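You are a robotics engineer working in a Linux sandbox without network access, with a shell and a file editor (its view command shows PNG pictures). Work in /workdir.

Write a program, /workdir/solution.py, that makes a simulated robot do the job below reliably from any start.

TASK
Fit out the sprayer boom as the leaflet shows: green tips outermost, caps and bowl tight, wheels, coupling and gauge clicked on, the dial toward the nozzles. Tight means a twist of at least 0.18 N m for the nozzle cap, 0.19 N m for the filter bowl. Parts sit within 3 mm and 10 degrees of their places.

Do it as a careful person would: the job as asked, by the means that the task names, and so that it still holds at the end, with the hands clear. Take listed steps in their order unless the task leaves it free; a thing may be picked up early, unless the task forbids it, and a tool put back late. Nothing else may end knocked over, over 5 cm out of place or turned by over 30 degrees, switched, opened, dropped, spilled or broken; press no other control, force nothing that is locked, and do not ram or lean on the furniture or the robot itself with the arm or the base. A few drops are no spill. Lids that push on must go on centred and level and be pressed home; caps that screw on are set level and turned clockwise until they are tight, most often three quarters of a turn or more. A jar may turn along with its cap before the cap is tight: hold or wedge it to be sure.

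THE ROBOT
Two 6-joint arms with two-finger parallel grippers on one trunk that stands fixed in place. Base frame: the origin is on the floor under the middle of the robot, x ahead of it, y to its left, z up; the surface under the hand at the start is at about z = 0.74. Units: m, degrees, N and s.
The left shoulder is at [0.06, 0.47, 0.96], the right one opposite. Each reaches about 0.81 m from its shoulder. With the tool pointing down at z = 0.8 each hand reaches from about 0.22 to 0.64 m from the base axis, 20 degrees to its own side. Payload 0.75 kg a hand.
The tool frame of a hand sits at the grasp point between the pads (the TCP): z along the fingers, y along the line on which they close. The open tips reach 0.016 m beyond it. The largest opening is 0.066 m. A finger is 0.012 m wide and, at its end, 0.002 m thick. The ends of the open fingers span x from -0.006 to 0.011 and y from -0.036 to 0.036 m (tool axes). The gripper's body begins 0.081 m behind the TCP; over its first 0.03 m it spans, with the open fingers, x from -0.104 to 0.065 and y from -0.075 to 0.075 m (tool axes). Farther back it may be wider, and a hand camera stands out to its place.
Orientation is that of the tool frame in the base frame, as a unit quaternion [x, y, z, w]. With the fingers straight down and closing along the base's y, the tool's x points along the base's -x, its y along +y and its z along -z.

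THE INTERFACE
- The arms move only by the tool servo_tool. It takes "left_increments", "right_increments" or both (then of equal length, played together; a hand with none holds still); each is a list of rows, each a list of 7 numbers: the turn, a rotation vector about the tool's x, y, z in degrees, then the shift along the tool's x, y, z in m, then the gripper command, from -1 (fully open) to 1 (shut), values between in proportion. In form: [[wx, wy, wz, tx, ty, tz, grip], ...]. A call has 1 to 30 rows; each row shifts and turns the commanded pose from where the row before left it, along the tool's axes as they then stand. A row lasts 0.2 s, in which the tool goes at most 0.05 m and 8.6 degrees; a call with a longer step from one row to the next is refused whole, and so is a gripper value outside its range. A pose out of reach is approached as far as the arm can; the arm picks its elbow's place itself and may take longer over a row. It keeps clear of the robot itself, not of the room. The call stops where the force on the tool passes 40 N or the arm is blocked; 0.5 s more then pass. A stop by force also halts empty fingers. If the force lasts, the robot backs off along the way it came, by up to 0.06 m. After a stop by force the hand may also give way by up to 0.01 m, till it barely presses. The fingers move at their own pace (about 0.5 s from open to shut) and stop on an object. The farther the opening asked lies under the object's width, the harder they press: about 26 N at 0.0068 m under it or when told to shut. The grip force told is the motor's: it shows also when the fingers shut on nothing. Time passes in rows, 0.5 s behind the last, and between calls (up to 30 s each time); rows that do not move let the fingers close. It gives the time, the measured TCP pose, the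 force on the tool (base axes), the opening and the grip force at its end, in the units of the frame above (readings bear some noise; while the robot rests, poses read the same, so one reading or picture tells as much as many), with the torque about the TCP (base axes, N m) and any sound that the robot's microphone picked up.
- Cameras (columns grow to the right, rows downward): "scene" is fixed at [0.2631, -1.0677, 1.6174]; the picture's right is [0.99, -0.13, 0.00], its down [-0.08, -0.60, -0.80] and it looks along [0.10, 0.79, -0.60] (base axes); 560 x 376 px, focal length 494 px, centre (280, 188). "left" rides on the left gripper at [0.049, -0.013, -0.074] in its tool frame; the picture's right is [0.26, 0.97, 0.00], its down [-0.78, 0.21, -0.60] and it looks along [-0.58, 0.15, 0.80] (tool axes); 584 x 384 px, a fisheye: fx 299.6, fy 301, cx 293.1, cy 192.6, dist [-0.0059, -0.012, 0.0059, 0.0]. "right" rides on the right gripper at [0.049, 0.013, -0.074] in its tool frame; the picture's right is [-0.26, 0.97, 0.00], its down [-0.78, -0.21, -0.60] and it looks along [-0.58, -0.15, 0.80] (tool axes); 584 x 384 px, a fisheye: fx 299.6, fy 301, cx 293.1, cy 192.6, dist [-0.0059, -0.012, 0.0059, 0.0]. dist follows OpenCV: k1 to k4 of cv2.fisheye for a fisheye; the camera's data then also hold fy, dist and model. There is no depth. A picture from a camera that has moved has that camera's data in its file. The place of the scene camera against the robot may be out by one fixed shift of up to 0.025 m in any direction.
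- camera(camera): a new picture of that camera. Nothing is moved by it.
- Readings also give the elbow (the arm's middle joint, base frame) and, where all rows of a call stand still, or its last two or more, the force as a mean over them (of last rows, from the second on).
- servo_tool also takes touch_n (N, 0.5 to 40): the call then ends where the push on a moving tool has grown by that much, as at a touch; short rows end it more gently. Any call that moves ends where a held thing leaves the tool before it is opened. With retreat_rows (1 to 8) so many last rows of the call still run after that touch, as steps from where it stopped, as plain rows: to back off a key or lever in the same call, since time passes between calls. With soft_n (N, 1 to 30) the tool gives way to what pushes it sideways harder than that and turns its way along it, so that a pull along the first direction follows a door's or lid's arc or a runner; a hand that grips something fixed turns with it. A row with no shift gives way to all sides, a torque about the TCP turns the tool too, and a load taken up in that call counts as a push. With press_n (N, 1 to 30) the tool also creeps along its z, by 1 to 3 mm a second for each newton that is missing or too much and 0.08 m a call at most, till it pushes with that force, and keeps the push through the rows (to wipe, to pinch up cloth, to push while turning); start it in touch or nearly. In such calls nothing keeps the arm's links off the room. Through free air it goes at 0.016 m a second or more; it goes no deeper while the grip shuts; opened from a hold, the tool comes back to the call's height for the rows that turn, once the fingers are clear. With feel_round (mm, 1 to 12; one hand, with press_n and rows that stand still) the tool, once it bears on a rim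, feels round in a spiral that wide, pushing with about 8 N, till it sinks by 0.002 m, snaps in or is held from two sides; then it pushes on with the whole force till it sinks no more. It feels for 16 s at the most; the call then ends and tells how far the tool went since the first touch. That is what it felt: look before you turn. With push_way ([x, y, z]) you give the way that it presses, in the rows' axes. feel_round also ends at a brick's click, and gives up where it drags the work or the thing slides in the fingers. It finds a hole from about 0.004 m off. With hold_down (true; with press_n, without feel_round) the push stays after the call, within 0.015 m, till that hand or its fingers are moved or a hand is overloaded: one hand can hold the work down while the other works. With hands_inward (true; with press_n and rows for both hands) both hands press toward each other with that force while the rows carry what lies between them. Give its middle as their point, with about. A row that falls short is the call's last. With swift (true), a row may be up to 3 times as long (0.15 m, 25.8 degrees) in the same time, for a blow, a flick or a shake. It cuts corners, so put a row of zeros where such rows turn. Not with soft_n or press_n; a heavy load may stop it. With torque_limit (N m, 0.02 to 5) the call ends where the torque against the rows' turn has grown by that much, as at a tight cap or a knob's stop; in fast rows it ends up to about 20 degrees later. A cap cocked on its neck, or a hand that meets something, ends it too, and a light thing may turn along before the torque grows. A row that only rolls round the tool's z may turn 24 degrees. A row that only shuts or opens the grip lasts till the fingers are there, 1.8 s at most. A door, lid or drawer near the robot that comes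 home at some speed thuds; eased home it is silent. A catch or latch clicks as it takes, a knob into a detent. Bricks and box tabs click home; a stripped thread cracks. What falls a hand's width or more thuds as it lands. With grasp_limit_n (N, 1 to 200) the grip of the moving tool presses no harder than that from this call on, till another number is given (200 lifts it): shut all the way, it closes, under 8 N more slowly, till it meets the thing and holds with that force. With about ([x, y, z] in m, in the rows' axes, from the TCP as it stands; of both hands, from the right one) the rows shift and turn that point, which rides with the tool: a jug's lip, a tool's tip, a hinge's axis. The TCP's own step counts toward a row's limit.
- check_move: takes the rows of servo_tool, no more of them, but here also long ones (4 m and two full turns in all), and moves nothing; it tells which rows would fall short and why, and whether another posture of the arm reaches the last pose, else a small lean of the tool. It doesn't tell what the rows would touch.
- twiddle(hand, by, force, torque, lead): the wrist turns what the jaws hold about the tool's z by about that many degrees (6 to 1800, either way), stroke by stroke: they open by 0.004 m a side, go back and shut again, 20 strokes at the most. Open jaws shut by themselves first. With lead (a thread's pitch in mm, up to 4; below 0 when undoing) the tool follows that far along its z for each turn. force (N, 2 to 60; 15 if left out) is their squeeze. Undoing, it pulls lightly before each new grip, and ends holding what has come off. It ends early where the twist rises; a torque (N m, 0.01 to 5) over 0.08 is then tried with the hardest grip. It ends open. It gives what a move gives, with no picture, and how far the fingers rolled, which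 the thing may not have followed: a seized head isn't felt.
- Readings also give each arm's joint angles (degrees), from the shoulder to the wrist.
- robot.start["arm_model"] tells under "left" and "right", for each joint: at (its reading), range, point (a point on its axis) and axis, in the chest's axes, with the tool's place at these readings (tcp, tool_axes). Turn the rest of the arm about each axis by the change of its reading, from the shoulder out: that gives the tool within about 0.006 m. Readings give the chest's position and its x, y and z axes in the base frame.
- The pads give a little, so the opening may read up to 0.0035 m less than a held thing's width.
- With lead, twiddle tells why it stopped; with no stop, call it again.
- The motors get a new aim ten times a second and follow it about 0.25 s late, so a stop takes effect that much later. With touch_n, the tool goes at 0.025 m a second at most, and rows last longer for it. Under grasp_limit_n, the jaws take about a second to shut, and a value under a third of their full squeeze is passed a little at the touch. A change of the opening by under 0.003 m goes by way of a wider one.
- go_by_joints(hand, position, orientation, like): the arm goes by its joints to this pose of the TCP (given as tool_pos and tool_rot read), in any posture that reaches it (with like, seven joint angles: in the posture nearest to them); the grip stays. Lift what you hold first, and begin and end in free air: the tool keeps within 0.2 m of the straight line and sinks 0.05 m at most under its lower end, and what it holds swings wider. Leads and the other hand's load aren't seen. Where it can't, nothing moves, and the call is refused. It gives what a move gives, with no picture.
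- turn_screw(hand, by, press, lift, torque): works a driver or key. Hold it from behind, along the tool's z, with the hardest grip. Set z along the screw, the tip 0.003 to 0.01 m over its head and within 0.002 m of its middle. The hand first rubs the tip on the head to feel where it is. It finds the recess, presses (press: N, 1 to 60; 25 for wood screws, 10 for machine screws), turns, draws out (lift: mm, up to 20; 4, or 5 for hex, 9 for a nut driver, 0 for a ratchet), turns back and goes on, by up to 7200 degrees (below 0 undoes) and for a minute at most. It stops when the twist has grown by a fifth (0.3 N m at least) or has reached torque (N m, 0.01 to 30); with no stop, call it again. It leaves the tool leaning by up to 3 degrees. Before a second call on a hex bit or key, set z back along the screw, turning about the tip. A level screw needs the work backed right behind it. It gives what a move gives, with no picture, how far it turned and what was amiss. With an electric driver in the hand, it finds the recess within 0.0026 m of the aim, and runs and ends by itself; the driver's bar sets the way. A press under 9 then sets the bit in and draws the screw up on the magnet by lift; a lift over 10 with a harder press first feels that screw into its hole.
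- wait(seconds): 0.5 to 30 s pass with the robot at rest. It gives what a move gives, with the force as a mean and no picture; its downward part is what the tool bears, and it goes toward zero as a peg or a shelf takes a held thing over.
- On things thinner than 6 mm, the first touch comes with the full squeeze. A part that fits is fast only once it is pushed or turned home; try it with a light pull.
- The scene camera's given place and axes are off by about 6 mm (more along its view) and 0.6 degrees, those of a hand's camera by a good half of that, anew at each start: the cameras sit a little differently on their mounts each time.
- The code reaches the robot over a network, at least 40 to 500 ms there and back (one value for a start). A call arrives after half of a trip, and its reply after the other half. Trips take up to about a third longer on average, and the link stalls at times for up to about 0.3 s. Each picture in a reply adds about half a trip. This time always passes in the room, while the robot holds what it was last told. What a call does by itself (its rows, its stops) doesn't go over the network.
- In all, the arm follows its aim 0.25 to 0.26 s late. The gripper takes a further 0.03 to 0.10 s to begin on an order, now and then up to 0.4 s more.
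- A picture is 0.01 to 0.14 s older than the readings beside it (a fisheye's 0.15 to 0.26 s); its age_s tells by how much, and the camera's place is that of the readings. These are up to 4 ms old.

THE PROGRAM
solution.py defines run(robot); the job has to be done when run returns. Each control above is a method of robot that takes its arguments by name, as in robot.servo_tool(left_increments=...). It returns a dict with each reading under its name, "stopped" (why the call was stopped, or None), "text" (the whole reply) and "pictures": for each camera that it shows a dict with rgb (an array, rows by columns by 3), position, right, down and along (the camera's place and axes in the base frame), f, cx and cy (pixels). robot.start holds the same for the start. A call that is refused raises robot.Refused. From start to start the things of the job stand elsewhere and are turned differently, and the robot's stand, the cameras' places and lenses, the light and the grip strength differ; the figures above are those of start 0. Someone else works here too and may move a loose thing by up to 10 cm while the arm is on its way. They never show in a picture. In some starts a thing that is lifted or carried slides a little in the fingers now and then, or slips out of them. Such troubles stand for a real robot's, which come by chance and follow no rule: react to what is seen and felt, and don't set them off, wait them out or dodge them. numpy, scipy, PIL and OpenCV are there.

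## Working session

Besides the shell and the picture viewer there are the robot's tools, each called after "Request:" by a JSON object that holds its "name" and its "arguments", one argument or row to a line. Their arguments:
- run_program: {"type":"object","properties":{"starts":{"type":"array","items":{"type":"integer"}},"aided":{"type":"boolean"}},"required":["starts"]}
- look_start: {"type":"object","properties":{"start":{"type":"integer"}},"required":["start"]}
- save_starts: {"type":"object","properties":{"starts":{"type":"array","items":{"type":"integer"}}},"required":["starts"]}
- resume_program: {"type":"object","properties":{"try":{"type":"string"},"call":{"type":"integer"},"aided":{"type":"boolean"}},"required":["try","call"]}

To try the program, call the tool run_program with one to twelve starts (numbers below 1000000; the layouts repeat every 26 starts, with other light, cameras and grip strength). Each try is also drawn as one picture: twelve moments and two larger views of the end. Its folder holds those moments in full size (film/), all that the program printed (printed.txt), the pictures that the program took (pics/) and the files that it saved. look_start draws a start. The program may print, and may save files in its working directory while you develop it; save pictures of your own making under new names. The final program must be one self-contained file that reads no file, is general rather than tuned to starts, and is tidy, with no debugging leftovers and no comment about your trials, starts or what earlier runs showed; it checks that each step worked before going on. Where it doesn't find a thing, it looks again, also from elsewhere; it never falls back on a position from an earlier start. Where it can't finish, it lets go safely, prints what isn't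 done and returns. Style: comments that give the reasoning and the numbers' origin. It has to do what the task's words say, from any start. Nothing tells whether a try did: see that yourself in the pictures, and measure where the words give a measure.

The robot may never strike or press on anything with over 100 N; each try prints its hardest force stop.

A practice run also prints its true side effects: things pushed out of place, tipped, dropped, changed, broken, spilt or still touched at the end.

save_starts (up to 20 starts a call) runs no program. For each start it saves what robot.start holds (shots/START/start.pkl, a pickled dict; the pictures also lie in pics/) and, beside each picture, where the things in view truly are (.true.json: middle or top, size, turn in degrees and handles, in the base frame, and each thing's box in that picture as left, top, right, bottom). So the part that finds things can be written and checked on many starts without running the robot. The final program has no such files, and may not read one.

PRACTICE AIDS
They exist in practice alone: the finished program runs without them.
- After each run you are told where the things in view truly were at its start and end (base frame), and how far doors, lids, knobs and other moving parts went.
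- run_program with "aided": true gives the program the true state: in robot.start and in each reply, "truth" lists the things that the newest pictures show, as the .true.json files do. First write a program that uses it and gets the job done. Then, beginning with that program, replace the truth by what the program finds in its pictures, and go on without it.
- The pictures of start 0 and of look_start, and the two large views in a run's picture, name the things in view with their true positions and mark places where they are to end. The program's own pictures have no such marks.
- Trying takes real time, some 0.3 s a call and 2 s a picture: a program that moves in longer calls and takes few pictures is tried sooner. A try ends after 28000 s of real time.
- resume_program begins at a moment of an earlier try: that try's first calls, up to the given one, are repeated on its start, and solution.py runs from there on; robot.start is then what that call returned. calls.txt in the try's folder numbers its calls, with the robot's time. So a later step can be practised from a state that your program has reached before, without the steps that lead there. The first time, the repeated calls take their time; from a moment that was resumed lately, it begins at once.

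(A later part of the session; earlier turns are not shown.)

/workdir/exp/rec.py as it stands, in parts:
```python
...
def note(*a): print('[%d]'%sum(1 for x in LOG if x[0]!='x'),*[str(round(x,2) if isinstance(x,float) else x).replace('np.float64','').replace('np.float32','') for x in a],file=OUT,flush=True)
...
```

```bash
cd /workdir; cat > nt.sh <<'EOF'
#!/bin/bash
# nt.sh run start [from-pattern] [lines]
sed -n "/${3:-surveyed}/,\$p" runs/$1_start$2/note.txt | sed 's/\[ */[/g; s/ *\]/]/g' | tr -s ' ' | head -${4:-1000} | cut -c1-${W:-260}
EOF
chmod +x nt.sh; ./nt.sh 011 8 | grep -v "boom 0"
```

```text
[57] surveyed 62.4 [0.47 0.02]
[57] SEAT strainer at 50 mm along the boom
[57] pick strainer [0.49 0.22 0.75] left direct 0.9 pitch 0.0
[61] guess 0 0 [(236, (0.62), (0.68)), (237, (0.39), (0.7))] [1.2 1.47 0.06] 1
[61] guess 82 7 [(134, (0.25), (0.4)), (128, (0.15), (0.41))] [12.06 5.57 -1.55] 15
[61] moved [-0.44 -0.42 -0.07] [-0.22 -0.08 0.] TRUE [-2.4 0.5 -0.2] z[0. 29.] tilt 0 yaw 1
[62] settle [-0.11 0.12 -0.95]
[63] settle [-0.96 -0.7 -0.93]
[64] shut 19.6 32.8 pinch [0.95 0.69 -3.57]
[66] held 0.33 w 19.6 pinch [1.73 0.51 -2.41] dfoot [0.35 -0.35 1.16] drot [0.34 -0.91 0.97] on boom [15.52 202.31 22.63] [0.31 1.5]
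[66] TRUE [-3.2 1.3 2.1] z[24. 53.] tilt 0 yaw 0
[69] held 0.38 w 19.6 pinch [2.15 0.22 -3.64] dfoot [1.14 -0.64 -1.24] drot [0.72 1.51 -0.26] on boom [-35.18 48.09 85.11] [-0.38 0.75]
[69] TRUE [-2.1 1.7 0.6] z[86. 115.] tilt 1 yaw 144
[70] over foot [1.09 -0.89 33.15] goal [0.61 -0.5 32.64] F [-2.7, 3.0, -0.2] Tz 0.04 lag -0.09 0.13 w 19.6
[71] over foot [-0.66 0.03 27.95] goal [-0.3 0.01 28.53] F [0.7, -0.5, 0.8] Tz -0.09 lag 0.06 -0.04 w 19.6
[72] push foot [0.48 0.77 19.04] goal [0. -0. 21.] F [-0.4, 1.9, 0.8] Tz -0.02 lag -0.03 -0.08 w 19.6
[73] push foot [0.47 0.62 10.22] goal [0. -0. 11.04] F [0.6, -0.1, 2.1] Tz 0.01 lag -0.02 -0.09 w 19.6
[74] push foot [0.66 0.88 1.9] goal [-0. -0. 2.22] F [1.5, -0.7, 3.6] Tz -0.01 lag -0.07 -0.1 w 19.6
[76] held 0.49 w 19.6 pinch [2.01 -0.14 -2.86] dfoot [-2.08 -0.24 0.74] drot [-0.25 -4.04 -0.1] on boom [-36.21 51.41 49.28] [-1.65 -3.76]
[76] TRUE [-2.8 0.5 1.5] z[50. 80.] tilt 1 yaw 143
[81] RESULT 0.74 [0.02 0.02 0.27] [-0.21 -0.19 0.15] TRUE [-2.4 0.9 -0.6] z[48. 77.] tilt 0 yaw 144
[81] SEAT red tip at 50 mm along the boom
[81] pick red tip [0.48 0.49 0.75] left direct 0.2 pitch 6.0
[85] guess 102 11 [(259, (0.74), (0.87)), (213, (0.22), (0.75))] [-0.28 1.22 -1.28] 2
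[85] guess 102 11 [(259, (0.75), (0.87)), (211, (0.22), (0.75))] [-0.2 1.34 -1.67] 3
[85] guess 0 0 [(246, (0.45), (0.84)), (259, (0.47), (0.91))] [-0.13 0.18 -0.37] 4
[85] guess 38 2 [(231, (0.36), (0.82)), (244, (0.33), (0.88))] [-0.83 0.1 -0.91] 6
[85] guess 37 2 [(229, (0.35), (0.83)), (244, (0.32), (0.87))] [-1.62 -1.73 -0.87] 38
[85] guess 180 22 [(216, (0.42), (0.73)), (235, (0.65), (0.78))] [0.92 3.61 -0.25] 1
[85] moved [0.43 1.18 -0.32] [-0.12 -0.01 -0.] TRUE [-1.9 0.6 0.3] z[0. 22.] tilt 0 yaw -100
[86] settle [-0.31 -3.2 2.2]
[87] settle [-0.51 1.75 -0.8]
[88] settle [-0.21 1.68 -0.38]
[89] settle [0.2 0.97 -0.02]
[90] shut 10.4 32.9 pinch [-0.2 -0.96 -4.48]
[92] held 0.45 w 10.4 pinch [0.79 0.05 -4.63] dfoot [0.58 0.86 -0.12] drot [0.5 -1.44 -0.22] on boom [8.42 470.5 24.23] [0.45 1.59]
[92] TRUE [-2.3 1.2 0.7] z[25. 47.] tilt 1 yaw -98
[95] held 0.37 w 10.4 pinch [1.18 -0.01 -5.18] dfoot [0.46 0.07 -0.55] drot [-0.45 0.23 0.03] on boom [-35.07 54.55 81.19] [-0.17 -2.05]
[95] TRUE [-2.3 0.8 0.7] z[81. 104.] tilt 2 yaw -16
[96] over foot [-0.81 -1.6 11.67] goal [-0.46 -0.9 11.38] F [5.0, -7.0, -1.4] Tz 0.02 lag 0.01 0.02 w 10.4
[97] over foot [-0.47 -0.64 7.47] goal [-0.21 -0.29 7.76] F [1.2, -1.6, 0.9] Tz 0.05 lag -0.12 0.08 w 10.4
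[98] push foot [0.2 0.1 1.32] goal [0. -0. -0.] F [1.0, -1.2, 2.0] Tz -0.04 lag -0.1 0.14 w 10.4
[99] push foot [0.61 0.01 -0.38] goal [0. 0. -3.] F [-0.7, 0.4, 6.3] Tz -0.05 lag -0.14 0.14 w 10.4
[101] held 0.4 w 10.4 pinch [1.02 0.02 -4.98] dfoot [-0.2 -0.08 0.2] drot [0.41 -0.17 -0.02] on boom [-36.66 49.32 71.56] [-0.19 0.82]
[101] TRUE [-2.7 0.5 0.3] z[72. 94.] tilt 1 yaw -16
[106] RESULT 0.42 [-0.25 -0.63 0.3] [-0.17 -0.09 -0.88] TRUE [-3.2 1.6 -0.4] z[72. 94.] tilt 0 yaw -16
[106] SEAT cap at 50 mm along the boom
[106] pick cap [0.31 0.17 0.75] left direct 0.3 pitch 0.0
[110] guess 0 0 [(382, (0.56), (0.48)), (604, (0.48), (0.84))] [-0.65 1.77 1.17] 1
[110] guess 0 0 [(382, (0.56), (0.48)), (605, (0.49), (0.84))] [-0.5 1.63 0.84] 1
[110] guess 180 18 [(294, (0.27), (0.33)), (562, (0.29), (0.67))] [0.42 1.17 -0.31] 0
[110] guess 91 16 [(259, (0.25), (0.35)), (382, (0.15), (0.52))] [-2.61 -5.6 -1.29] 5
[110] guess 88 16 [(263, (0.15), (0.39)), (373, (0.17), (0.66))] [2.45 -7.22 -0.71] 7
[110] guess 90 16 [(259, (0.22), (0.32)), (397, (0.11), (0.48))] [2.14 -0.73 1.36] 8
[110] guess 180 19 [(294, (0.24), (0.33)), (561, (0.29), (0.67))] [0.38 0.54 -0.49] 5
[110] guess 87 15 [(238, (0.17), (0.35)), (441, (0.16), (0.62))] [8.18 -4.95 -1.74] 3
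[110] moved [0.87 0.09 0.88] [-0.58 -0.36 1.22] TRUE [-2. 0.6 -1.] z[0. 19.] tilt 0 yaw -163
[111] settle [0.61 -0.02 -0.15]
[112] settle [0.21 0.35 -0.66]
[113] shut 29.2 32.8 pinch [-0.22 -0.34 -3.84]
[115] held 0.45 w 29.2 pinch [-1.02 0.11 -2.67] dfoot [-1.07 0.31 1.17] drot [0.72 -1.43 0.07] on boom [-163.85 146.88 23.11] [-0.63 1.9]
[115] TRUE [-2.5 0.7 0.5] z[24. 43.] tilt 1 yaw -163
[117] held 0.56 w 29.2 pinch [-0.68 0.06 -3.79] dfoot [1.2 -0.15 -1.14] drot [0.57 4.47 -0.01] on boom [-36.14 47.96 102.69] [2.18 3.79]
[117] TRUE [-2.6 1.4 -0.] z[102. 122.] tilt 2 yaw -77
[118] over foot [-0.71 0.19 20.79] goal [-0.42 0.11 21.71] F [-0.6, 1.6, 1.2] Tz -0.05 lag 0.02 -0.04 w 29.2
[119] over foot [-0.29 0.91 16.28] goal [-0.13 0.41 18.3] F [1.8, -1.8, 0.1] Tz -0.01 lag 0.01 0.01 w 29.2
[120] push foot [-0.62 0.7 13.15] goal [0. -0. 12.] F [-3.3, 4.4, 2.1] Tz 0.0 lag 0.44 -0.25 w 29.2
[121] push foot [0.6 -0.27 9.14] goal [0. -0. 5.15] F [1.3, 0.0, 5.1] Tz -0.07 lag 0.44 -0.24 w 29.2
[122] push foot [0.56 0.36 5.02] goal [0. 0. 1.14] F [-0.7, 2.6, 3.9] Tz -0.04 lag 0.49 -0.25 w 29.2
[123] push foot [1.02 0.25 4.82] goal [0. 0. -2.98] F [0.9, 1.1, 9.7] Tz -0.05 lag 0.5 -0.24 w 29.2
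[125] held 0.48 w 29.2 pinch [-0.6 0.02 -4.08] dfoot [-0.09 -0.08 -0.28] drot [0.19 -0.91 -0.15] on boom [-36.83 49.65 67.66] [-1.21 -0.74]
[125] TRUE [-2.4 1.4 -0.] z[66. 88.] tilt 4 yaw -77
[126] turn foot [1.23 0.89 3.66] goal [0.11 0.08 0.87] F [6.1, -5.7, -0.7] Tz 0.1 lag 0.6 -0.51 w 29.6
[127] held 0.49 w 29.6 pinch [-0.43 0.06 -4.3] dfoot [0.37 -0.22 -0.52] drot [1.07 0.67 -1.3] on boom [-37.12 50.04 66.54] [-0.65 1.23]
[127] TRUE [-2.2 0.7 0.1] z[66. 85.] tilt 0 yaw -96
[131] settle [0.22 -0.74 1.52]
[132] settle [-1.08 0.07 1.43]
[133] settle [-0.83 -0.19 0.02]
[134] regrip foot [0.82 -2.53 5.05] goal [-0.15 -0.48 4.02] F [2.0, -1.1, 0.1] Tz 0.08 lag -0.1 0.22 w 29.6
[135] turn foot [-0.15 -2.58 4.83] goal [-0.3 -0.4 1.05] F [5.5, -6.2, -0.4] Tz 0.07 lag 0.34 -0.31 w 29.6
[136] turn foot [-1.08 -2.22 4.49] goal [-0.42 -0.27 0.83] F [4.9, -5.8, 1.2] Tz 0.1 lag 0.46 -0.33 w 29.6
[137] turn foot [-2.07 -1.35 3.86] goal [-0.49 -0.11 0.49] F [3.2, -5.4, 0.3] Tz 0.11 lag 0.54 -0.35 w 29.6
[138] held 0.51 w 29.6 pinch [-3.34 -0.08 -3.39] dfoot [-3.06 -0.29 0.89] drot [0.85 0.62 -1.2] on boom [-37.21 49.79 65.82] [0.54 2.47]
[138] TRUE [-2.3 0.8 -0.2] z[65. 84.] tilt 0 yaw -155
[142] settle [1.05 -0.56 0.04]
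[143] regrip foot [-0.6 0.78 0.31] goal [-0.55 0.24 3.37] F [-2.7, 3.0, -0.4] Tz -0.11 lag 0.33 -0.46 w 40.8
[144] turn foot [-0.72 -0.31 -0.43] goal [-0.43 0.41 -3.69] F [3.5, -3.6, 1.6] Tz 0.06 lag 0.63 -0.58 w 39.6
[145] turn foot [-0.97 0.21 -0.65] goal [-0.27 0.53 -4.43] F [0.6, -1.2, -1.0] Tz 0.07 lag 0.25 -0.28 w 39.6
[146] turn foot [-0.7 0.83 -0.99] goal [-0.07 0.59 -4.65] F [2.5, -3.0, 1.8] Tz 0.07 lag 0.66 -0.44 w 39.6
[147] held 0.48 w 39.6 pinch [-2. -0.06 -7.12] dfoot [-1.04 -0.92 -3.5] drot [2.71 -4.5 -3.17] on boom [-36.94 50.12 64.98] [-3.29 -0.3]
[147] TRUE [-2. 0.9 -0.3] z[65. 84.] tilt 0 yaw 150
[151] settle [-1.36 -0.57 2.05]
[152] settle [-0.37 1.49 0.43]
[153] settle [0.04 1.38 -0.4]
[154] settle [0.6 -1.87 -0.3]
[155] regrip foot [-1.31 -0.53 1.69] goal [-1.13 0.28 2.35] F [-4.7, 2.8, 0.5] Tz 0.0 lag -0.16 0.16 w 30.0
[156] turn foot [-1.62 -0. 1.14] goal [-0.97 0.65 -2.31] F [3.0, -2.7, -0.9] Tz 0.09 lag 0.28 -0.11 w 30.0
[157] turn foot [-1.7 0.36 0.83] goal [-0.69 0.94 -2.85] F [2.2, -3.7, 1.3] Tz 0.1 lag 0.14 -0.13 w 29.6
[158] turn foot [-1.39 1.33 0.82] goal [-0.33 1.12 -3.16] F [1.6, -1.3, 0.3] Tz 0.38 lag 0.94 -0.92 w 30.4
[159] held 0.48 w 30.4 pinch [-3.33 0.3 -8.15] dfoot [-1.49 -1.9 -1.27] drot [-0.7 -0.32 -1.06] on boom [-37.12 49.67 64.51] [-1.7 1.76]
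[159] TRUE [-2. 1. -0.8] z[64. 83.] tilt 0 yaw 93
[163] settle [-0.82 0.75 0.69]
[164] regrip foot [-0.2 -0.01 1.71] goal [0.3 -0.64 2.29] F [-4.7, 2.7, 0.1] Tz -0.05 lag 0.3 -0.44 w 30.4
[165] turn foot [-1.2 -4.68 0.78] goal [0.06 -0.71 -2.29] F [5.3, -7.5, 0.5] Tz 0.14 lag 0.34 -0.07 w 29.6
[166] turn foot [-4.54 -7.26 0.75] goal [-0.18 -0.68 -3.21] F [4.0, -6.8, 0.7] Tz 0.11 lag 0.42 0.27 w 28.8
[167] turn foot [-8.81 -9.98 0.32] goal [-0.4 -0.58 -3.25] F [1.5, -5.6, 0.0] Tz 0.38 lag 1.32 -0.16 w 30.4
[168] held 0.04 w 30.4 pinch [-2.57 1.1 -8.82] dfoot [-0.93 1.29 0.03] drot [-3.88 1.54 -0.67] on boom [-46.54 41.37 63.27] [4.48 0.78]
[168] TRUE [6.4 9.5 0.4] z[64. 83.] tilt 0 yaw 93
[172] settle [1.28 -0.88 -1.03]
[173] regrip foot [-10.66 -8.03 -0.55] goal [-10.07 -8.06 0.36] F [-1.6, 0.4, 3.5] Tz 0.04 lag 0.15 -0.28 w 30.4
[174] turn foot [-13.76 -8.07 -1.73] goal [-12.22 -4.13 -4.62] F [3.9, -4.1, 1.6] Tz 0.15 lag 0.36 0.01 w 29.6
[175] turn foot [-18.04 -6.39 -1.67] goal [-12.9 0.3 -5.66] F [1.0, -4.1, -0.5] Tz 0.17 lag 0.26 0.41 w 27.6
[176] turn foot [-21.32 -5.08 -2.19] goal [-12.02 4.69 -5.59] F [-0.4, -5.7, 0.7] Tz 0.31 lag 0.9 0.2 w 29.6
[177] held 0.08 w 29.6 pinch [4.7 0.59 -10.14] dfoot [-0.62 -11.7 -2.08] drot [4.65 -6.04 1.21] on boom [-51.01 35.69 62.63] [-4.66 -3.3]
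[177] TRUE [12.4 15.8 1.1] z[64. 83.] tilt 0 yaw 93
[181] settle [0.26 -1. 0.09]
[182] regrip foot [-16.02 -13.28 -3.] goal [-14.53 -14.21 0.19] F [-3.4, 4.5, 0.2] Tz -0.04 lag 0.21 -0.13 w 30.0
[183] turn foot [-20.34 -10.75 -4.21] goal [-18.51 -8.39 -6.99] F [4.4, -7.1, -0.2] Tz 0.11 lag 0.13 0.08 w 29.6
[184] turn foot [-24.91 -6.29 -4.48] goal [-20.26 -1.55 -8.2] F [3.8, -5.4, 1.3] Tz 0.1 lag 0.13 0.48 w 28.8
[185] turn foot [-28.16 -2.43 -4.25] goal [-19.57 5.47 -8.44] F [-2.2, -2.6, -2.2] Tz 0.34 lag 0.64 0.21 w 30.4
[186] held 0.08 w 30.4 pinch [8.65 0.27 -12.13] dfoot [-1.04 -17.87 -1.92] drot [-5.34 -1.05 8.35] on boom [-53.28 33.7 59.81] [-1.95 -1.63]
[186] TRUE [14.2 17.5 3.9] z[64. 83.] tilt 0 yaw 93
[190] settle [0.02 0.25 -0.76]
[191] regrip foot [-17.61 -16.03 -3.53] goal [-16.21 -16.22 -3.07] F [-2.2, 1.2, 3.5] Tz 0.03 lag 0.17 -0.23 w 30.0
[192] turn foot [-22.71 -11.96 -4.52] goal [-20.78 -9.7 -7.62] F [4.4, -5.9, -0.5] Tz 0.08 lag 0.01 0.15 w 29.6
[193] turn foot [-27.43 -6.83 -5.02] goal [-22.84 -2.01 -8.55] F [4.6, -6.6, 1.1] Tz 0.07 lag 0.29 0.3 w 28.8
[194] turn foot [-30.41 -1.76 -4.78] goal [-22.15 5.93 -8.9] F [2.4, -5.5, 1.7] Tz 0.37 lag 0.83 0.03 w 30.4
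[195] held 0.08 w 30.4 pinch [11.15 -0.16 -7.24] dfoot [-0.98 -20.21 3.77] drot [-5.88 -5.94 -5.21] on boom [-54.23 33.22 53.56] [-2.94 -7.05]
[195] TRUE [15.3 18.9 -0.8] z[48. 77.] tilt 0 yaw 144
[199] settle [0.98 -1.36 -1.37]
[200] settle [-1.47 -1. 1.29]
[201] settle [-0.97 0.08 0.58]
[202] regrip foot [-18.64 -18.6 -8.02] goal [-17.14 -17.27 -8.61] F [-4.8, 5.3, 0.8] Tz -0.02 lag -0.36 0.42 w 30.0
[203] turn foot [-24.49 -14.62 -8.92] goal [-22.02 -10.37 -12.12] F [4.7, -6.0, -0.5] Tz 0.15 lag 0.01 0.47 w 29.6
[204] turn foot [-29.48 -7.93 -9.44] goal [-24.24 -2.22 -12.86] F [3.5, -6.0, -1.1] Tz 0.1 lag -0.0 0.71 w 28.0
[205] turn foot [-32.56 -2.5 -9.64] goal [-23.53 6.21 -13.39] F [2.0, -6.8, 0.8] Tz 0.35 lag 0.98 0.07 w 30.0
[206] held 0.05 w 30.0 pinch [13.4 -0.17 -5.92] dfoot [0.77 -21.27 1.57] drot [-6.74 1.51 1.33] on boom [-56.65 30.65 51.15] [-1.94 -4.37]
[206] TRUE [17.5 21. 1.5] z[48. 77.] tilt 0 yaw 144
[211] RESULT 0.49 [0.08 0.02 2.83] [0.6 -0.6 -125.21] TRUE [-2.4 0.9 -1.7] z[64. 83.] tilt 0 yaw 93
[211] SEAT filter screen at 42 mm along the boom
[211] pick filter screen [0.52 -0.43 0.77] right relay 0.2 pitch 0.0
[216] TROUBLE the filter screen has turned out to be something else
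[220] search right [0.47 -0.36] 0.87 [2, 1, 3, 2, 1, 3, 1, 1, 2, 1, 1]
[220] pick filter screen [0.52 -0.43 0.77] right relay 0.2 pitch 0.0
[224] guess 0 0 [(511, (0.67), (0.59)), (347, (0.62), (0.42))] [-0.37 0.35 0.21] 2
[224] guess 86 13 [(401, (0.28), (0.55)), (277, (0.16), (0.36))] [2.47 14.27 2.04] 6
[224] guess 96 17 [(425, (0.17), (0.59)), (325, (0.12), (0.43))] [8.45 17.92 -1.01] 2
[224] moved [-0.24 0.3 0.11] [0.53 -0.09 0.] TRUE [-0.9 1.7 -0.5] z[0. 52.] tilt 0 yaw 114
[225] settle [-0.7 -0.74 -0.62]
[226] settle [1.19 -0.56 0.84]
[227] shut 27.6 32.9 pinch [-1.17 0.57 -5.34]
[229] held 0.45 w 27.6 pinch [-2. -0.15 -4.75] dfoot [-0.23 -0.4 0.59] drot [-0.43 0.77 -2.15] on boom [42.72 -446.11 21.42] [1.24 -0.24]
[229] TRUE [-1.4 1.3 0.6] z[22. 74.] tilt 1 yaw 114
[231] held 0.6 w 26.8 pinch [-2.06 -0.17 -4.63] dfoot [-0.2 0.07 0.11] drot [-0.12 -0.18 -0.03] on boom [-176.72 -5.2 4.7] [-1.2 1.32]
[231] TRUE [-3.1 1.5 2.3] z[6. 60.] tilt 2 yaw 104
[232] settle [-2.47 -2.73 2.05]
[233] settle [-0.03 -1.8 1.5]
[234] push foot [0.33 1.9 0.89] goal [0. -0. -1.5] F [-0.6, -1.6, 1.1] Tz 0.0 lag 0.13 -0.11 w 26.8
[237] pick filter screen [0.29 0.02 0.77] left direct 0.5 pitch 18.0
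[243] guess 0 0 [(480, (0.69), (0.57)), (428, (0.72), (0.49))] [0.44 1.54 -0.41] 1
[243] guess 89 14 [(405, (0.12), (0.58)), (305, (0.03), (0.49))] [-19.19 1.6 -0.] 2
[243] guess 89 14 [(398, (0.19), (0.6)), (376, (0.09), (0.53))] [-11.37 2.01 0.39] 8
[243] moved [-1.02 3.22 -0.48] [-0.2 0.06 -0.] TRUE [-2.4 0.6 0.5] z[0. 52.] tilt 0 yaw 104
[244] settle [0.48 -2.45 0.46]
[245] settle [0.71 -1.73 -0.26]
[246] settle [-0.52 -0.74 -0.98]
[247] shut 26.8 32.5 pinch [0.51 0.73 -3.53]
[249] held 0.7 w 26.8 pinch [0.36 -0.15 -2.38] dfoot [0.25 -1.37 1.01] drot [0.62 0.56 -0.17] on boom [-180.88 3.29 22.35] [0.62 0.62]
[249] TRUE [-1.8 0.3 1.7] z[24. 76.] tilt 1 yaw 105
[251] held 0.61 w 26.8 pinch [0.5 -0.14 -2.36] dfoot [0.5 -0. -0.1] drot [0.06 0.49 0.12] on boom [45.74 38.81 65.45] [1.19 -0.25]
[251] TRUE [-2.7 1.4 0.6] z[66. 118.] tilt 0 yaw 68
[252] over foot [-1.07 -1.42 18.27] goal [-0.6 -0.8 17.45] F [5.4, -6.4, -0.8] Tz 0.04 lag -0.07 0.04 w 26.8
[253] over foot [-0.18 -0.72 12.66] goal [-0.08 -0.32 13.07] F [-1.0, 0.7, 0.3] Tz -0.06 lag 0.0 0.03 w 26.8
[254] push foot [-0.29 0.76 7.15] goal [0. 0. 5.4] F [0.2, -0.3, 2.2] Tz -0.01 lag -0.23 0.06 w 26.8
[255] push foot [0.21 0.31 -0.27] goal [0. -0. -0.85] F [-0.6, -0.8, 1.3] Tz -0.01 lag -0.28 0.06 w 26.8
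[257] held 0.51 w 26.8 pinch [0.45 -0.1 -2.24] dfoot [0.2 -0.06 0.03] drot [0.18 0.35 0.15] on boom [47.3 41.62 48.98] [0.28 0.12]
[257] TRUE [-2.9 1.4 1.] z[50. 102.] tilt 0 yaw 68
[262] RESULT 0.62 [0.31 0.35 -2.56] [0.42 0.14 -0.23] TRUE [-2.8 0.9 0.6] z[48. 100.] tilt 0 yaw 68
[262] SEAT filter bowl at 42 mm along the boom
[262] pick filter bowl [0.48 -0.25 0.77] right relay 0.2 pitch 0.0
[267] guess 0 0 [(1628, (0.59), (0.87)), (1131, (0.39), (0.82))] [0.02 -0.17 -0.07] 2
[267] guess 98 26 [(1425, (0.15), (0.66)), (1236, (0.11), (0.54))] [11.16 -7.64 2.67] 2
[267] guess 90 22 [(1241, (0.13), (0.58)), (1354, (0.1), (0.59))] [18.61 -2.29 -5.17] 11
< truncated lines 185-265 >
...regrip foot [2.16 2.1 4.86] goal [-0.19 -0.21 4.64] F [-4.2, 4.4, 0.9] Tz 0.01 lag 0.1 -0.52 w 41.6
[363] turn foot [3.26 0.87 4.7] goal [-0.26 -0.14 0.87] F [5.6, -6.1, 1.1] Tz 0.07 lag 0.53 -0.71 w 41.6
[364] turn foot [2.9 -0.1 4.45] goal [-0.29 -0.04 0.71] F [6.3, -6.0, 0.3] Tz 0.08 lag 0.05 -0.44 w 41.6
[365] turn foot [2.67 -0.97 4.24] goal [-0.28 0.06 0.46] F [-2.3, 1.7, 3.5] Tz 0.1 lag 0.16 -0.39 w 41.2
[366] held 0.43 w 41.2 pinch [1.2 -0.01 -2.71] dfoot [2.7 -1.21 -0.64] drot [-0.52 0.27 -1.52] on boom [47.35 41.98 51.54] [0.46 -0.58]
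[366] TRUE [-3. 1.4 1.] z[52. 113.] tilt 0 yaw -131
[370] settle [-0.86 0.46 0.25]
[371] regrip foot [-0.96 1.48 4.75] goal [-0.08 -0.26 4.34] F [1.1, -0.4, 0.1] Tz 0.02 lag 0.33 -0.52 w 41.6
[372] turn foot [-0.07 1.48 4.38] goal [-0.17 -0.22 0.75] F [4.4, -4.6, 0.7] Tz 0.09 lag 0.4 -0.49 w 41.6
[373] turn foot [0.66 1.13 3.94] goal [-0.23 -0.15 0.38] F [6.0, -5.2, 0.1] Tz 0.1 lag 0.28 -0.54 w 41.2
[374] turn foot [1.02 1.09 3.73] goal [-0.27 -0.06 -0.05] F [-2.8, 3.3, 2.0] Tz 0.1 lag 0.26 -0.52 w 41.2
[375] held 0.48 w 41.2 pinch [-0.41 -0.08 -2.37] dfoot [0.36 -1.12 -0.28] drot [0.62 0.41 -0.41] on boom [47.16 42.13 51.44] [0.48 -0.49]
[375] TRUE [-2.8 1.2 0.1] z[52. 113.] tilt 0 yaw 170
[379] settle [-0.73 0.39 -0.63]
[380] regrip foot [1.12 2.11 4.25] goal [0.06 -0.14 3.87] F [-3.1, 4.1, 2.5] Tz 0.02 lag 0.08 -0.41 w 41.6
[381] turn foot [2.11 1.26 4.18] goal [0.01 -0.15 0.24] F [6.3, -6.4, 0.3] Tz 0.13 lag 0.47 -0.37 w 41.6
[382] turn foot [1.99 0.26 4.02] goal [-0.04 -0.15 0.18] F [6.7, -6.0, 0.9] Tz 0.09 lag 0.73 -0.71 w 41.6
[383] turn foot [2.3 -0.48 3.81] goal [-0.09 -0.12 0.02] F [-2.4, 1.7, 2.2] Tz 0.07 lag 0.17 -0.18 w 41.2
[384] held 0.46 w 41.2 pinch [1.3 -0.17 -2.11] dfoot [2.12 -1.55 -0.75] drot [1.14 0.84 0.79] on boom [46.98 42.04 51.2] [0.6 -0.38]
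[384] TRUE [-2.7 1.2 0.3] z[51. 112.] tilt 0 yaw 109
[388] settle [0.41 -1.59 -0.7]
[389] settle [0.97 -1.49 -0.55]
[390] settle [-0.08 -0.69 -0.44]
[391] regrip foot [2.35 2.52 4.21] goal [-0.01 0.46 3.75] F [6.6, -6.3, 0.8] Tz 0.0 lag -0.09 -0.27 w 41.6
[392] turn foot [3.3 1.54 4.14] goal [0.15 0.44 0.21] F [5.8, -5.5, 0.6] Tz 0.1 lag 0.25 -0.5 w 41.6
[393] turn foot [3.52 0.21 4.09] goal [0.29 0.36 0.14] F [5.6, -5.7, 0.0] Tz 0.11 lag 0.38 -0.45 w 41.6
[394] turn foot [3.33 -1.04 3.98] goal [0.39 0.24 0.1] F [-0.2, -1.1, 4.9] Tz 0.07 lag 0.18 -0.31 w 41.6
[395] held 0.39 w 41.6 pinch [2.3 -0.12 -1.04] dfoot [3.22 -1.75 -0.09] drot [-0.28 0.83 -2.3] on boom [47.35 42.14 50.65] [0.39 -0.56]
[395] TRUE [-3. 1.2 0.9] z[51. 112.] tilt 0 yaw 48
[399] settle [-0.06 0.76 -0.17]
[400] regrip foot [0.55 1.77 3.45] goal [0.45 -0.19 3.36] F [-8.4, 8.9, 0.4] Tz -0.05 lag 0.12 -0.45 w 42.0
[401] turn foot [1.4 1.42 3.28] goal [0.36 -0.33 -0.55] F [2.1, -2.4, 2.7] Tz 0.05 lag 0.32 -0.37 w 42.0
[402] turn foot [1.28 0.6 3.23] goal [0.22 -0.43 -0.72] F [3.1, -2.9, 2.0] Tz 0.1 lag 0.36 -0.33 w 42.0
[403] turn foot [1.17 0.15 3.11] goal [0.06 -0.48 -0.77] F [-4.7, 4.2, 7.0] Tz 0.05 lag 0.6 -0.53 w 42.0
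[404] held 0.48 w 42.0 pinch [0.48 -0.15 -0.72] dfoot [1.54 -0.51 -0.9] drot [0.42 0.74 -0.06] on boom [47.04 42.82 50.83] [0.31 -0.8]
[404] TRUE [-2.6 0.6 -0.3] z[51. 112.] tilt 0 yaw -12
[408] settle [-0.11 -1.28 0.57]
[409] regrip foot [1.26 4.78 1.96] goal [-0.05 1.33 3.87] F [-1.1, 4.6, 0.9] Tz -0.05 lag 0.27 -0.6 w 41.6
[410] turn foot [2.9 3.43 1.68] goal [0.41 1.27 -2.06] F [6.8, -6.2, 0.3] Tz 0.07 lag 0.26 -0.44 w 41.6
[411] turn foot [3.84 1.96 1.52] goal [0.82 1.05 -2.33] F [5.6, -5.7, -1.1] Tz 0.06 lag 0.03 -0.29 w 41.2
[412] turn foot [3.93 0.58 1.51] goal [1.13 0.71 -2.47] F [-5.6, 4.6, 1.7] Tz 0.12 lag 0.52 -0.58 w 41.2
[413] held 0.41 w 41.2 pinch [0.89 -0.02 -3.09] dfoot [2.28 -3.03 -2.41] drot [0.49 1. -1.86] on boom [47.1 42.35 50.35] [0.45 -0.3]
[413] TRUE [-2.7 0.9 0.2] z[50. 111.] tilt 0 yaw -71
[417] settle [-0.21 -0.98 -1.53]
[418] settle [-0.71 -1.13 -0.87]
[419] regrip foot [1.1 4.61 3.09] goal [-0.2 0.96 2.59] F [3.0, -2.0, 0.9] Tz 0.01 lag -0.11 -0.04 w 41.6
[424] RESULT 0.54 [-0.08 -0.32 2.63] [0.23 0.06 45.8] TRUE [-2.4 1.5 0.7] z[50. 111.] tilt 0 yaw -73
[424] SEAT valve wheel at 100 mm along the boom
[424] pick valve wheel [0.29 -0.18 0.76] left direct 2.2 pitch 36.0
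[428] guess 0 2 [(608, (0.61), (0.89)), (615, (0.67), (0.89))] [-2.17 1.03 -0.15] 2
[428] guess 58 7 [(598, (0.48), (0.87)), (604, (0.34), (0.82))] [-1.75 0.62 -2.06] 9
[428] guess 0 2 [(610, (0.58), (0.89)), (615, (0.68), (0.89))] [-2.06 1.02 -0.14] 0
[428] guess 59 7 [(603, (0.49), (0.88)), (611, (0.24), (0.84))] [3.98 1.86 -1.44] 15
[428] guess 180 21 [(547, (0.31), (0.87)), (551, (0.24), (0.88))] [0.74 3.71 1.86] 7
[428] guess 92 15 [(558, (0.62), (0.88)), (455, (0.19), (0.72))] [-3.13 2.68 1.08] 6
[428] guess 93 16 [(555, (0.58), (0.88)), (496, (0.24), (0.78))] [-1.04 1.84 -2.23] 6
[428] guess 180 21 [(564, (0.34), (0.89)), (551, (0.25), (0.87))] [3.06 4.06 1.16] 3
[428] moved [-2.37 -2.43 -3.32] [0.06 -0.12 -0.38] TRUE [-0.9 -2.4 -1.8] z[0. 21.] tilt 0 yaw 70
[429] settle [-0.91 -0.17 0.45]
[430] settle [1.62 0.19 1.06]
[431] shut 30.4 33.2 pinch [-1.59 -0.22 -5.57]
[433] held 0.55 w 30.4 pinch [-0.87 -0.44 -4.69] dfoot [0.68 -0.03 0.91] drot [-0.83 -0.16 0.03] on boom [-188.6 -204.64 21.97] [-0.3 -0.67]
[433] TRUE [-0.6 -2.4 0.7] z[22. 43.] tilt 1 yaw 70
[436] held 0.58 w 30.4 pinch [-0.51 -0.42 -4.99] dfoot [0.38 0.18 -0.32] drot [-0.76 0.08 -0.12] on boom [4.59 95.25 78.11] [0.31 1.28]
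[436] TRUE [-4.1 -2.5 -2.4] z[75. 97.] tilt 1 yaw 0
[437] over foot [-1.27 -0.25 19.24] goal [-0.71 -0.14 19.] F [-5.3, 2.7, 0.5] Tz 0.0 lag -0.11 0.03 w 30.4
[438] over foot [-0.77 0.82 16.29] goal [-0.34 0.37 15.96] F [-5.1, 2.5, 1.2] Tz 0.02 lag -0.07 0.1 w 30.4
[439] push foot [1.71 -1.18 15.18] goal [-0. -0. 7.7] F [-2.0, 4.6, 7.5] Tz -0.03 lag 0.25 -0.21 w 30.4
[440] push foot [1.79 -1.65 15.09] goal [-0. 0. 6.2] F [1.5, 1.4, 8.1] Tz -0.03 lag 0.28 -0.22 w 30.4
[441] stir foot [1.99 -3.13 15.19] goal [-0. -0. 7.7] F [6.7, -3.3, 1.6] Tz 0.0 lag 0.07 -0.21 w 30.4
[443] held 0.58 w 30.4 pinch [-0.5 -0.46 -5.02] dfoot [0.1 -0.15 -0.09] drot [0.52 0.36 0.07] on boom [5.45 98.76 79.2] [0.22 -0.7]
[443] TRUE [-4. -1.6 -2.5] z[76. 98.] tilt 1 yaw -1
[444] over foot [0.91 -1.64 21.83] goal [0.37 -0.67 19.97] F [5.9, -3.2, -1.2] Tz -0.02 lag 0.14 0.16 w 30.4
[445] over foot [-0.04 -0.37 15.64] goal [-0.01 -0.15 15.67] F [1.0, -0.3, 1.3] Tz -0.03 lag -0.04 0.02 w 30.4
[446] push foot [0.42 -0.88 15.21] goal [0. 0. 7.7] F [-4.9, 2.7, 9.6] Tz -0.03 lag 0.22 -0.25 w 30.4
[447] push foot [0.09 -1.86 14.83] goal [0. 0. 6.2] F [-6.6, 3.1, 10.6] Tz -0.02 lag 0.29 -0.32 w 30.4
[448] stir foot [2.14 -3.9 14.85] goal [0. 0. 7.7] F [7.0, -4.6, 1.6] Tz -0.02 lag 0.06 0.01 w 30.4
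[450] held 0.57 w 30.4 pinch [-0.55 -0.4 -5.05] dfoot [0.54 0.04 -0.49] drot [-0.07 2.62 -0.25] on boom [6.84 97.14 78.87] [-1.65 -1.93]
[450] TRUE [-4. -1.8 -2.2] z[76. 99.] tilt 3 yaw -1
[451] over foot [1.56 1.91 18.02] goal [0.65 0.79 18.41] F [-4.5, 1.6, 1.7] Tz 0.07 lag 0.09 -0.17 w 30.4
[452] over foot [0.06 0.73 14.97] goal [0.02 0.29 15.41] F [-5.1, 3.2, 1.9] Tz 0.08 lag -0.03 -0.12 w 30.4
[453] push foot [1.21 -0.65 14.88] goal [0. 0. 7.7] F [-1.1, 2.2, 7.8] Tz -0.02 lag 0.16 -0.15 w 30.4
[454] push foot [1.35 -1.26 14.69] goal [0. 0. 6.2] F [0.4, 1.8, 8.7] Tz -0.04 lag 0.11 -0.27 w 30.4
[455] stir foot [1.71 -2.71 14.97] goal [-0. 0. 7.7] F [7.1, -3.2, 0.6] Tz 0.0 lag 0.12 -0.09 w 30.4
[457] held 0.57 w 30.4 pinch [-0.57 -0.38 -4.93] dfoot [0.13 -0.01 0.01] drot [0.2 0.67 0.13] on boom [6.68 97.51 80.96] [-0.46 -0.21]
[457] TRUE [-4.1 -1.5 -1.3] z[79. 100.] tilt 1 yaw -1
[458] over foot [-0.55 0.98 19.14] goal [-0.22 0.39 18.88] F [0.3, -0.6, 0.7] Tz -0.01 lag -0.06 0.08 w 30.4
[459] over foot [-1.41 1.13 14.85] goal [-0.55 0.44 15.36] F [-6.1, 2.8, 2.0] Tz -0.01 lag 0.04 0.05 w 30.4
[460] push foot [-0.49 0.23 14.69] goal [0. 0. 7.7] F [-7.5, 4.4, 7.8] Tz -0.04 lag 0.7 -0.25 w 30.4
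[461] push foot [-0.14 -0.26 14.7] goal [0. 0. 6.2] F [-5.1, 4.4, 10.2] Tz -0.05 lag 0.65 -0.31 w 30.4
[462] stir foot [2.8 -2.55 14.78] goal [0. 0. 7.7] F [7.0, -3.7, 1.2] Tz 0.0 lag 0.07 -0.26 w 30.4
[464] held 0.57 w 30.4 pinch [-0.6 -0.4 -4.91] dfoot [0.01 -0.02 -0.01] drot [0.03 0.18 -0.] on boom [6.66 97.23 79.54] [-0.12 0.07]
[464] TRUE [-4.1 -2.2 -1.8] z[77. 99.] tilt 1 yaw -1
[465] over foot [0.23 0.45 19.37] goal [0.09 0.18 18.96] F [0.8, -1.1, 0.7] Tz -0.02 lag 0.12 -0.05 w 30.4
[466] over foot [0.06 0.81 15.67] goal [0.02 0.32 15.69] F [0.4, 0.2, 1.3] Tz 0.0 lag 0.18 -0.21 w 30.4
[467] push foot [1.01 -0.63 14.9] goal [0. 0. 7.7] F [-1.0, 3.0, 8.3] Tz -0.02 lag 0.29 -0.28 w 30.4
[468] push foot [1.27 -0.97 14.8] goal [0. 0. 6.2] F [-2.2, 2.3, 8.8] Tz -0.03 lag 0.36 -0.39 w 30.4
[469] stir foot [2.21 -3.85 15.] goal [0. 0. 7.7] F [6.6, -3.7, 2.6] Tz 0.01 lag 0.28 -0.21 w 30.4
[470] TROUBLE the valve wheel at 100 mm along the boom does not go in
[473] ! heard: thud
[473] pick valve wheel [0.63 -0.32 0.75] right relay 0.7 pitch 18.0
[477] guess 56 7 [(608, (0.53), (0.88)), (651, (0.35), (0.9))] [-0.5 -1.19 -0.05] 10
[477] guess 0 3 [(598, (0.59), (0.89)), (649, (0.64), (0.92))] [-2.15 -1.2 2.68] 0
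[477] guess 0 3 [(599, (0.58), (0.89)), (649, (0.64), (0.92))] [-2.08 -1.44 3.12] 2
[477] guess 59 8 [(601, (0.42), (0.87)), (628, (0.31), (0.91))] [1.5 -0.48 0.14] 10
[477] guess 95 17 [(551, (0.51), (0.89)), (522, (0.23), (0.87))] [1.2 -1.62 2.41] 9
[477] guess 180 21 [(553, (0.32), (0.89)), (574, (0.25), (0.89))] [7.78 2.64 -0.21] 1
[477] guess 180 21 [(546, (0.28), (0.87)), (556, (0.19), (0.9))] [4.59 -1.21 2.64] 10
[477] guess 79 13 [(571, (0.36), (0.86)), (579, (0.23), (0.91))] [2.22 0.49 -1.91] 12
[477] moved [4.04 10.36 2.67] [51.3 -2.89 3.54] TRUE [-0.9 -1.5 -3.7] z[0. 21.] tilt 0 yaw -175
[477] TROUBLE no hand gets at the valve wheel
[479] SEAT gauge at -32 mm along the boom
[479] pick gauge [0.33 -0.05 0.78] right direct 1.8 pitch 30.0
[483] guess 0 -1 [(670, (0.61), (0.56)), (663, (0.61), (0.54))] [1.45 -0.45 -0.57] 0
[483] guess 0 -1 [(650, (0.58), (0.53)), (663, (0.61), (0.54))] [1.4 -0.48 -0.65] 1
[483] moved [1.28 2.64 1.08] [0.36 -0.29 0.03] TRUE none
[484] settle [2.51 0.77 1.]
[485] settle [-0.44 0.87 0.33]
[486] settle [-0.58 -0.63 0.41]
[487] shut 48.8 33.1 pinch [0.58 0.63 -4.91]
[489] held 0.71 w 48.8 pinch [0.7 -0.24 -5.36] dfoot [-0.01 -0.82 -0.37] drot [-0.14 -0.16 -0.15] on boom [-146.26 -68.05 22.53] [-0.14 -0.45]
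[489] TRUE none
[491] held 0.67 w 48.8 pinch [1.69 -0.23 -2.99] dfoot [1.64 -3.18 1.88] drot [2.92 0.88 -1.85] on boom [42.45 -34.26 69.03] [1.19 3.99]
[491] TRUE none
[492] over foot [1.62 -0.89 24.95] goal [1.07 -0.59 24.35] F [7.0, 9.2, -1.7] Tz 0.0 lag 0.07 0.05 w 48.8
[493] over foot [-0.28 1.11 18.94] goal [-0.13 0.53 19.6] F [0.6, -1.8, 0.1] Tz 0.04 lag -0.01 -0.08 w 48.8
[494] push foot [-0.1 0.79 13.85] goal [-0. -0. 12.2] F [-1.6, -2.2, 2.2] Tz -0.01 lag -0.18 0.08 w 48.8
[495] push foot [0.13 1.33 7.95] goal [-0. -0. 5.85] F [-0.5, 1.2, 1.1] Tz 0.02 lag -0.3 0.06 w 48.8
[496] push foot [0.28 1.21 1.85] goal [-0. -0. -0.05] F [0.6, 1.4, 1.7] Tz -0.02 lag -0.28 0.09 w 48.8
[497] push foot [0.3 1.12 0.85] goal [-0. -0. -3.] F [-1.4, -0.5, 3.8] Tz 0.01 lag -0.06 -0.05 w 48.8
[498] ! heard: snap
[498] push foot [1.31 1.34 -0.63] goal [-0. -0. -9.15] F [-3.8, -2.3, 8.2] Tz 0.15 lag -0.14 0.07 w 48.8
[499] push foot [1.86 1.34 -0.8] goal [-0. -0. -14.15] F [-4.1, -2.1, 13.9] Tz 0.05 lag -0.23 0.08 w 48.8
[500] push foot [2.03 1.38 -0.79] goal [-0. -0. -19.15] F [-6.7, -5.3, 14.3] Tz 0.12 lag -0.18 0.2 w 48.8
[501] push foot [2.58 1.51 -0.96] goal [-0. -0. -24.15] F [-8.7, -5.8, 17.9] Tz -0.07 lag -0.3 0.18 w 48.8
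[503] held 0.66 w 48.8 pinch [1.63 -0.34 -3.36] dfoot [2.27 2.87 -1.73] drot [-2.76 2.91 1.68] on boom [46.38 -28.13 50.27] [0.96 -3.53]
[503] TRUE none
[504] ! heard: pop
[504] pull foot [1.36 1.33 7.44] goal [2.22 1.01 6.85] F [2.5, 3.6, -2.9] Tz 0.06 lag -0.24 0.03 w 48.8
[510] RESULT 0.55 [0.01 0.14 1.2] [-0.33 -0.04 -0.43] TRUE none
[510] SEAT coupling at 165 mm along the boom
[510] pick coupling [0.38 -0.23 0.76] right relay 0.2 pitch 0.0
[514] guess 0 0 [(449, (0.46), (0.81)), (311, (0.45), (0.83))] [-0.02 -0.16 -0.04] 11
[514] moved [0.53 -2.57 0.84] [-0.07 -0.65 0.] TRUE none
[515] settle [-0.62 -0.61 -0.12]
[516] settle [-0.11 -0.42 0.81]
[517] shut 25.6 33.6 pinch [0.11 0.44 -5.31]
[519] held 0.47 w 25.6 pinch [0.39 -0.08 -6.58] dfoot [-0.06 -0.51 -1.28] drot [-0.03 -1.29 0.07] on boom [-98.37 -255.12 24.02] [-1.47 0.45]
[519] TRUE none
[521] held 0.47 w 25.6 pinch [0.34 -0.04 -7.16] dfoot [-0.33 0.07 -0.58] drot [-0.13 -1.04 0.04] on boom [-179.91 -31.62 12.99] [-1.57 0.54]
[521] TRUE none
[522] settle [-2.15 -0.19 1.68]
[523] settle [-1.08 0.32 1.74]
[524] push foot [-0.82 0.42 0.14] goal [0. -0. -1.5] F [0.8, 1.8, 7.6] Tz -0.05 lag 0.11 0.1 w 25.6
[527] pick coupling [0.29 -0.01 0.76] left direct 0.3 pitch 0.0
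[533] guess 0 0 [(464, (0.67), (0.81)), (279, (0.42), (0.8))] [-0.23 0.25 -0.59] 1
[533] moved [-2.68 0.18 -1.06] [-0.32 -0.84 -0.] TRUE none
[534] settle [-0.39 0.05 0.27]
[535] settle [0.08 0.49 1.64]
[536] settle [0.65 0.62 1.71]
[537] settle [0.65 0.72 1.41]
[538] shut 25.6 33.1 pinch [-0.62 -0.67 -5.92]
[540] held 0.45 w 25.6 pinch [-1.08 -0.22 -6.7] dfoot [-0.73 0.49 -0.78] drot [-0.15 -1.05 0.61] on boom [-181.53 -34.35 25.24] [-2.18 1.29]
[540] TRUE none
[542] held 0.4 w 25.6 pinch [-1.06 -0.13 -7.64] dfoot [-0.48 0.46 -0.97] drot [-1.43 -1.93 -0.18] on boom [46.44 161.22 81.8] [-1.14 -0.49]
[542] TRUE none
[543] over foot [0.23 -1.29 28.28] goal [0.12 -0.7 27.65] F [-3.0, 0.4, -0.3] Tz 0.06 lag 0.05 -0.01 w 25.6
[544] over foot [0.54 0.51 24.39] goal [0.24 0.22 24.12] F [0.8, -0.7, 1.5] Tz 0.03 lag -0.22 0.05 w 25.6
[545] push foot [0.97 1.34 17.65] goal [0. 0. 15.9] F [-1.7, 1.5, 3.4] Tz -0.01 lag -0.22 0.09 w 25.6
[546] push foot [1.25 1.28 12.34] goal [0. 0. 9.65] F [-2.3, 2.9, 4.9] Tz -0.04 lag -0.21 0.1 w 25.6
[547] push foot [1.15 0.92 9.73] goal [0. 0. 4.34] F [1.1, 0.5, 8.6] Tz -0.01 lag -0.04 -0.03 w 25.6
[548] push foot [1.25 0.92 9.52] goal [0. 0. 1.73] F [0.4, 0.4, 9.8] Tz -0.02 lag -0.03 -0.03 w 25.6
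[549] push foot [1.35 1.22 9.22] goal [0. 0. -0.48] F [-0.7, 1.5, 11.5] Tz 0.01 lag -0.05 -0.03 w 25.6
[550] push foot [1.4 1.32 7.81] goal [0. 0. -5.48] F [-6.3, 5.2, 16.6] Tz 0.0 lag -0.11 0.08 w 25.6
[551] push foot [1.54 0.86 6.6] goal [0. 0. -10.48] F [-3.9, 3.3, 18.3] Tz -0.01 lag 0.02 -0.04 w 25.6
[552] ! heard: snap
[552] push foot [1.19 1.05 2.2] goal [0. 0. -15.48] F [-7.3, 5.1, 20.4] Tz 0.02 lag -0.01 -0.04 w 25.6
[554] held 0.42 w 25.6 pinch [-0.64 -0.05 -8.14] dfoot [0.09 0.38 -0.53] drot [-1.09 -1.25 -0.41] on boom [46.94 165.64 53.88] [-2.05 -0.96]
[554] TRUE none
[555] pull foot [0.03 0.49 2.58] goal [0.02 0.25 9.35] F [5.4, -5.2, -12.2] Tz -0.01 lag -0.12 0.04 w 25.6
[561] RESULT 0.54 [0.41 -0.58 0.86] [-1.96 -0.4 4.48] TRUE none
[562] real 946 cpu 131
```

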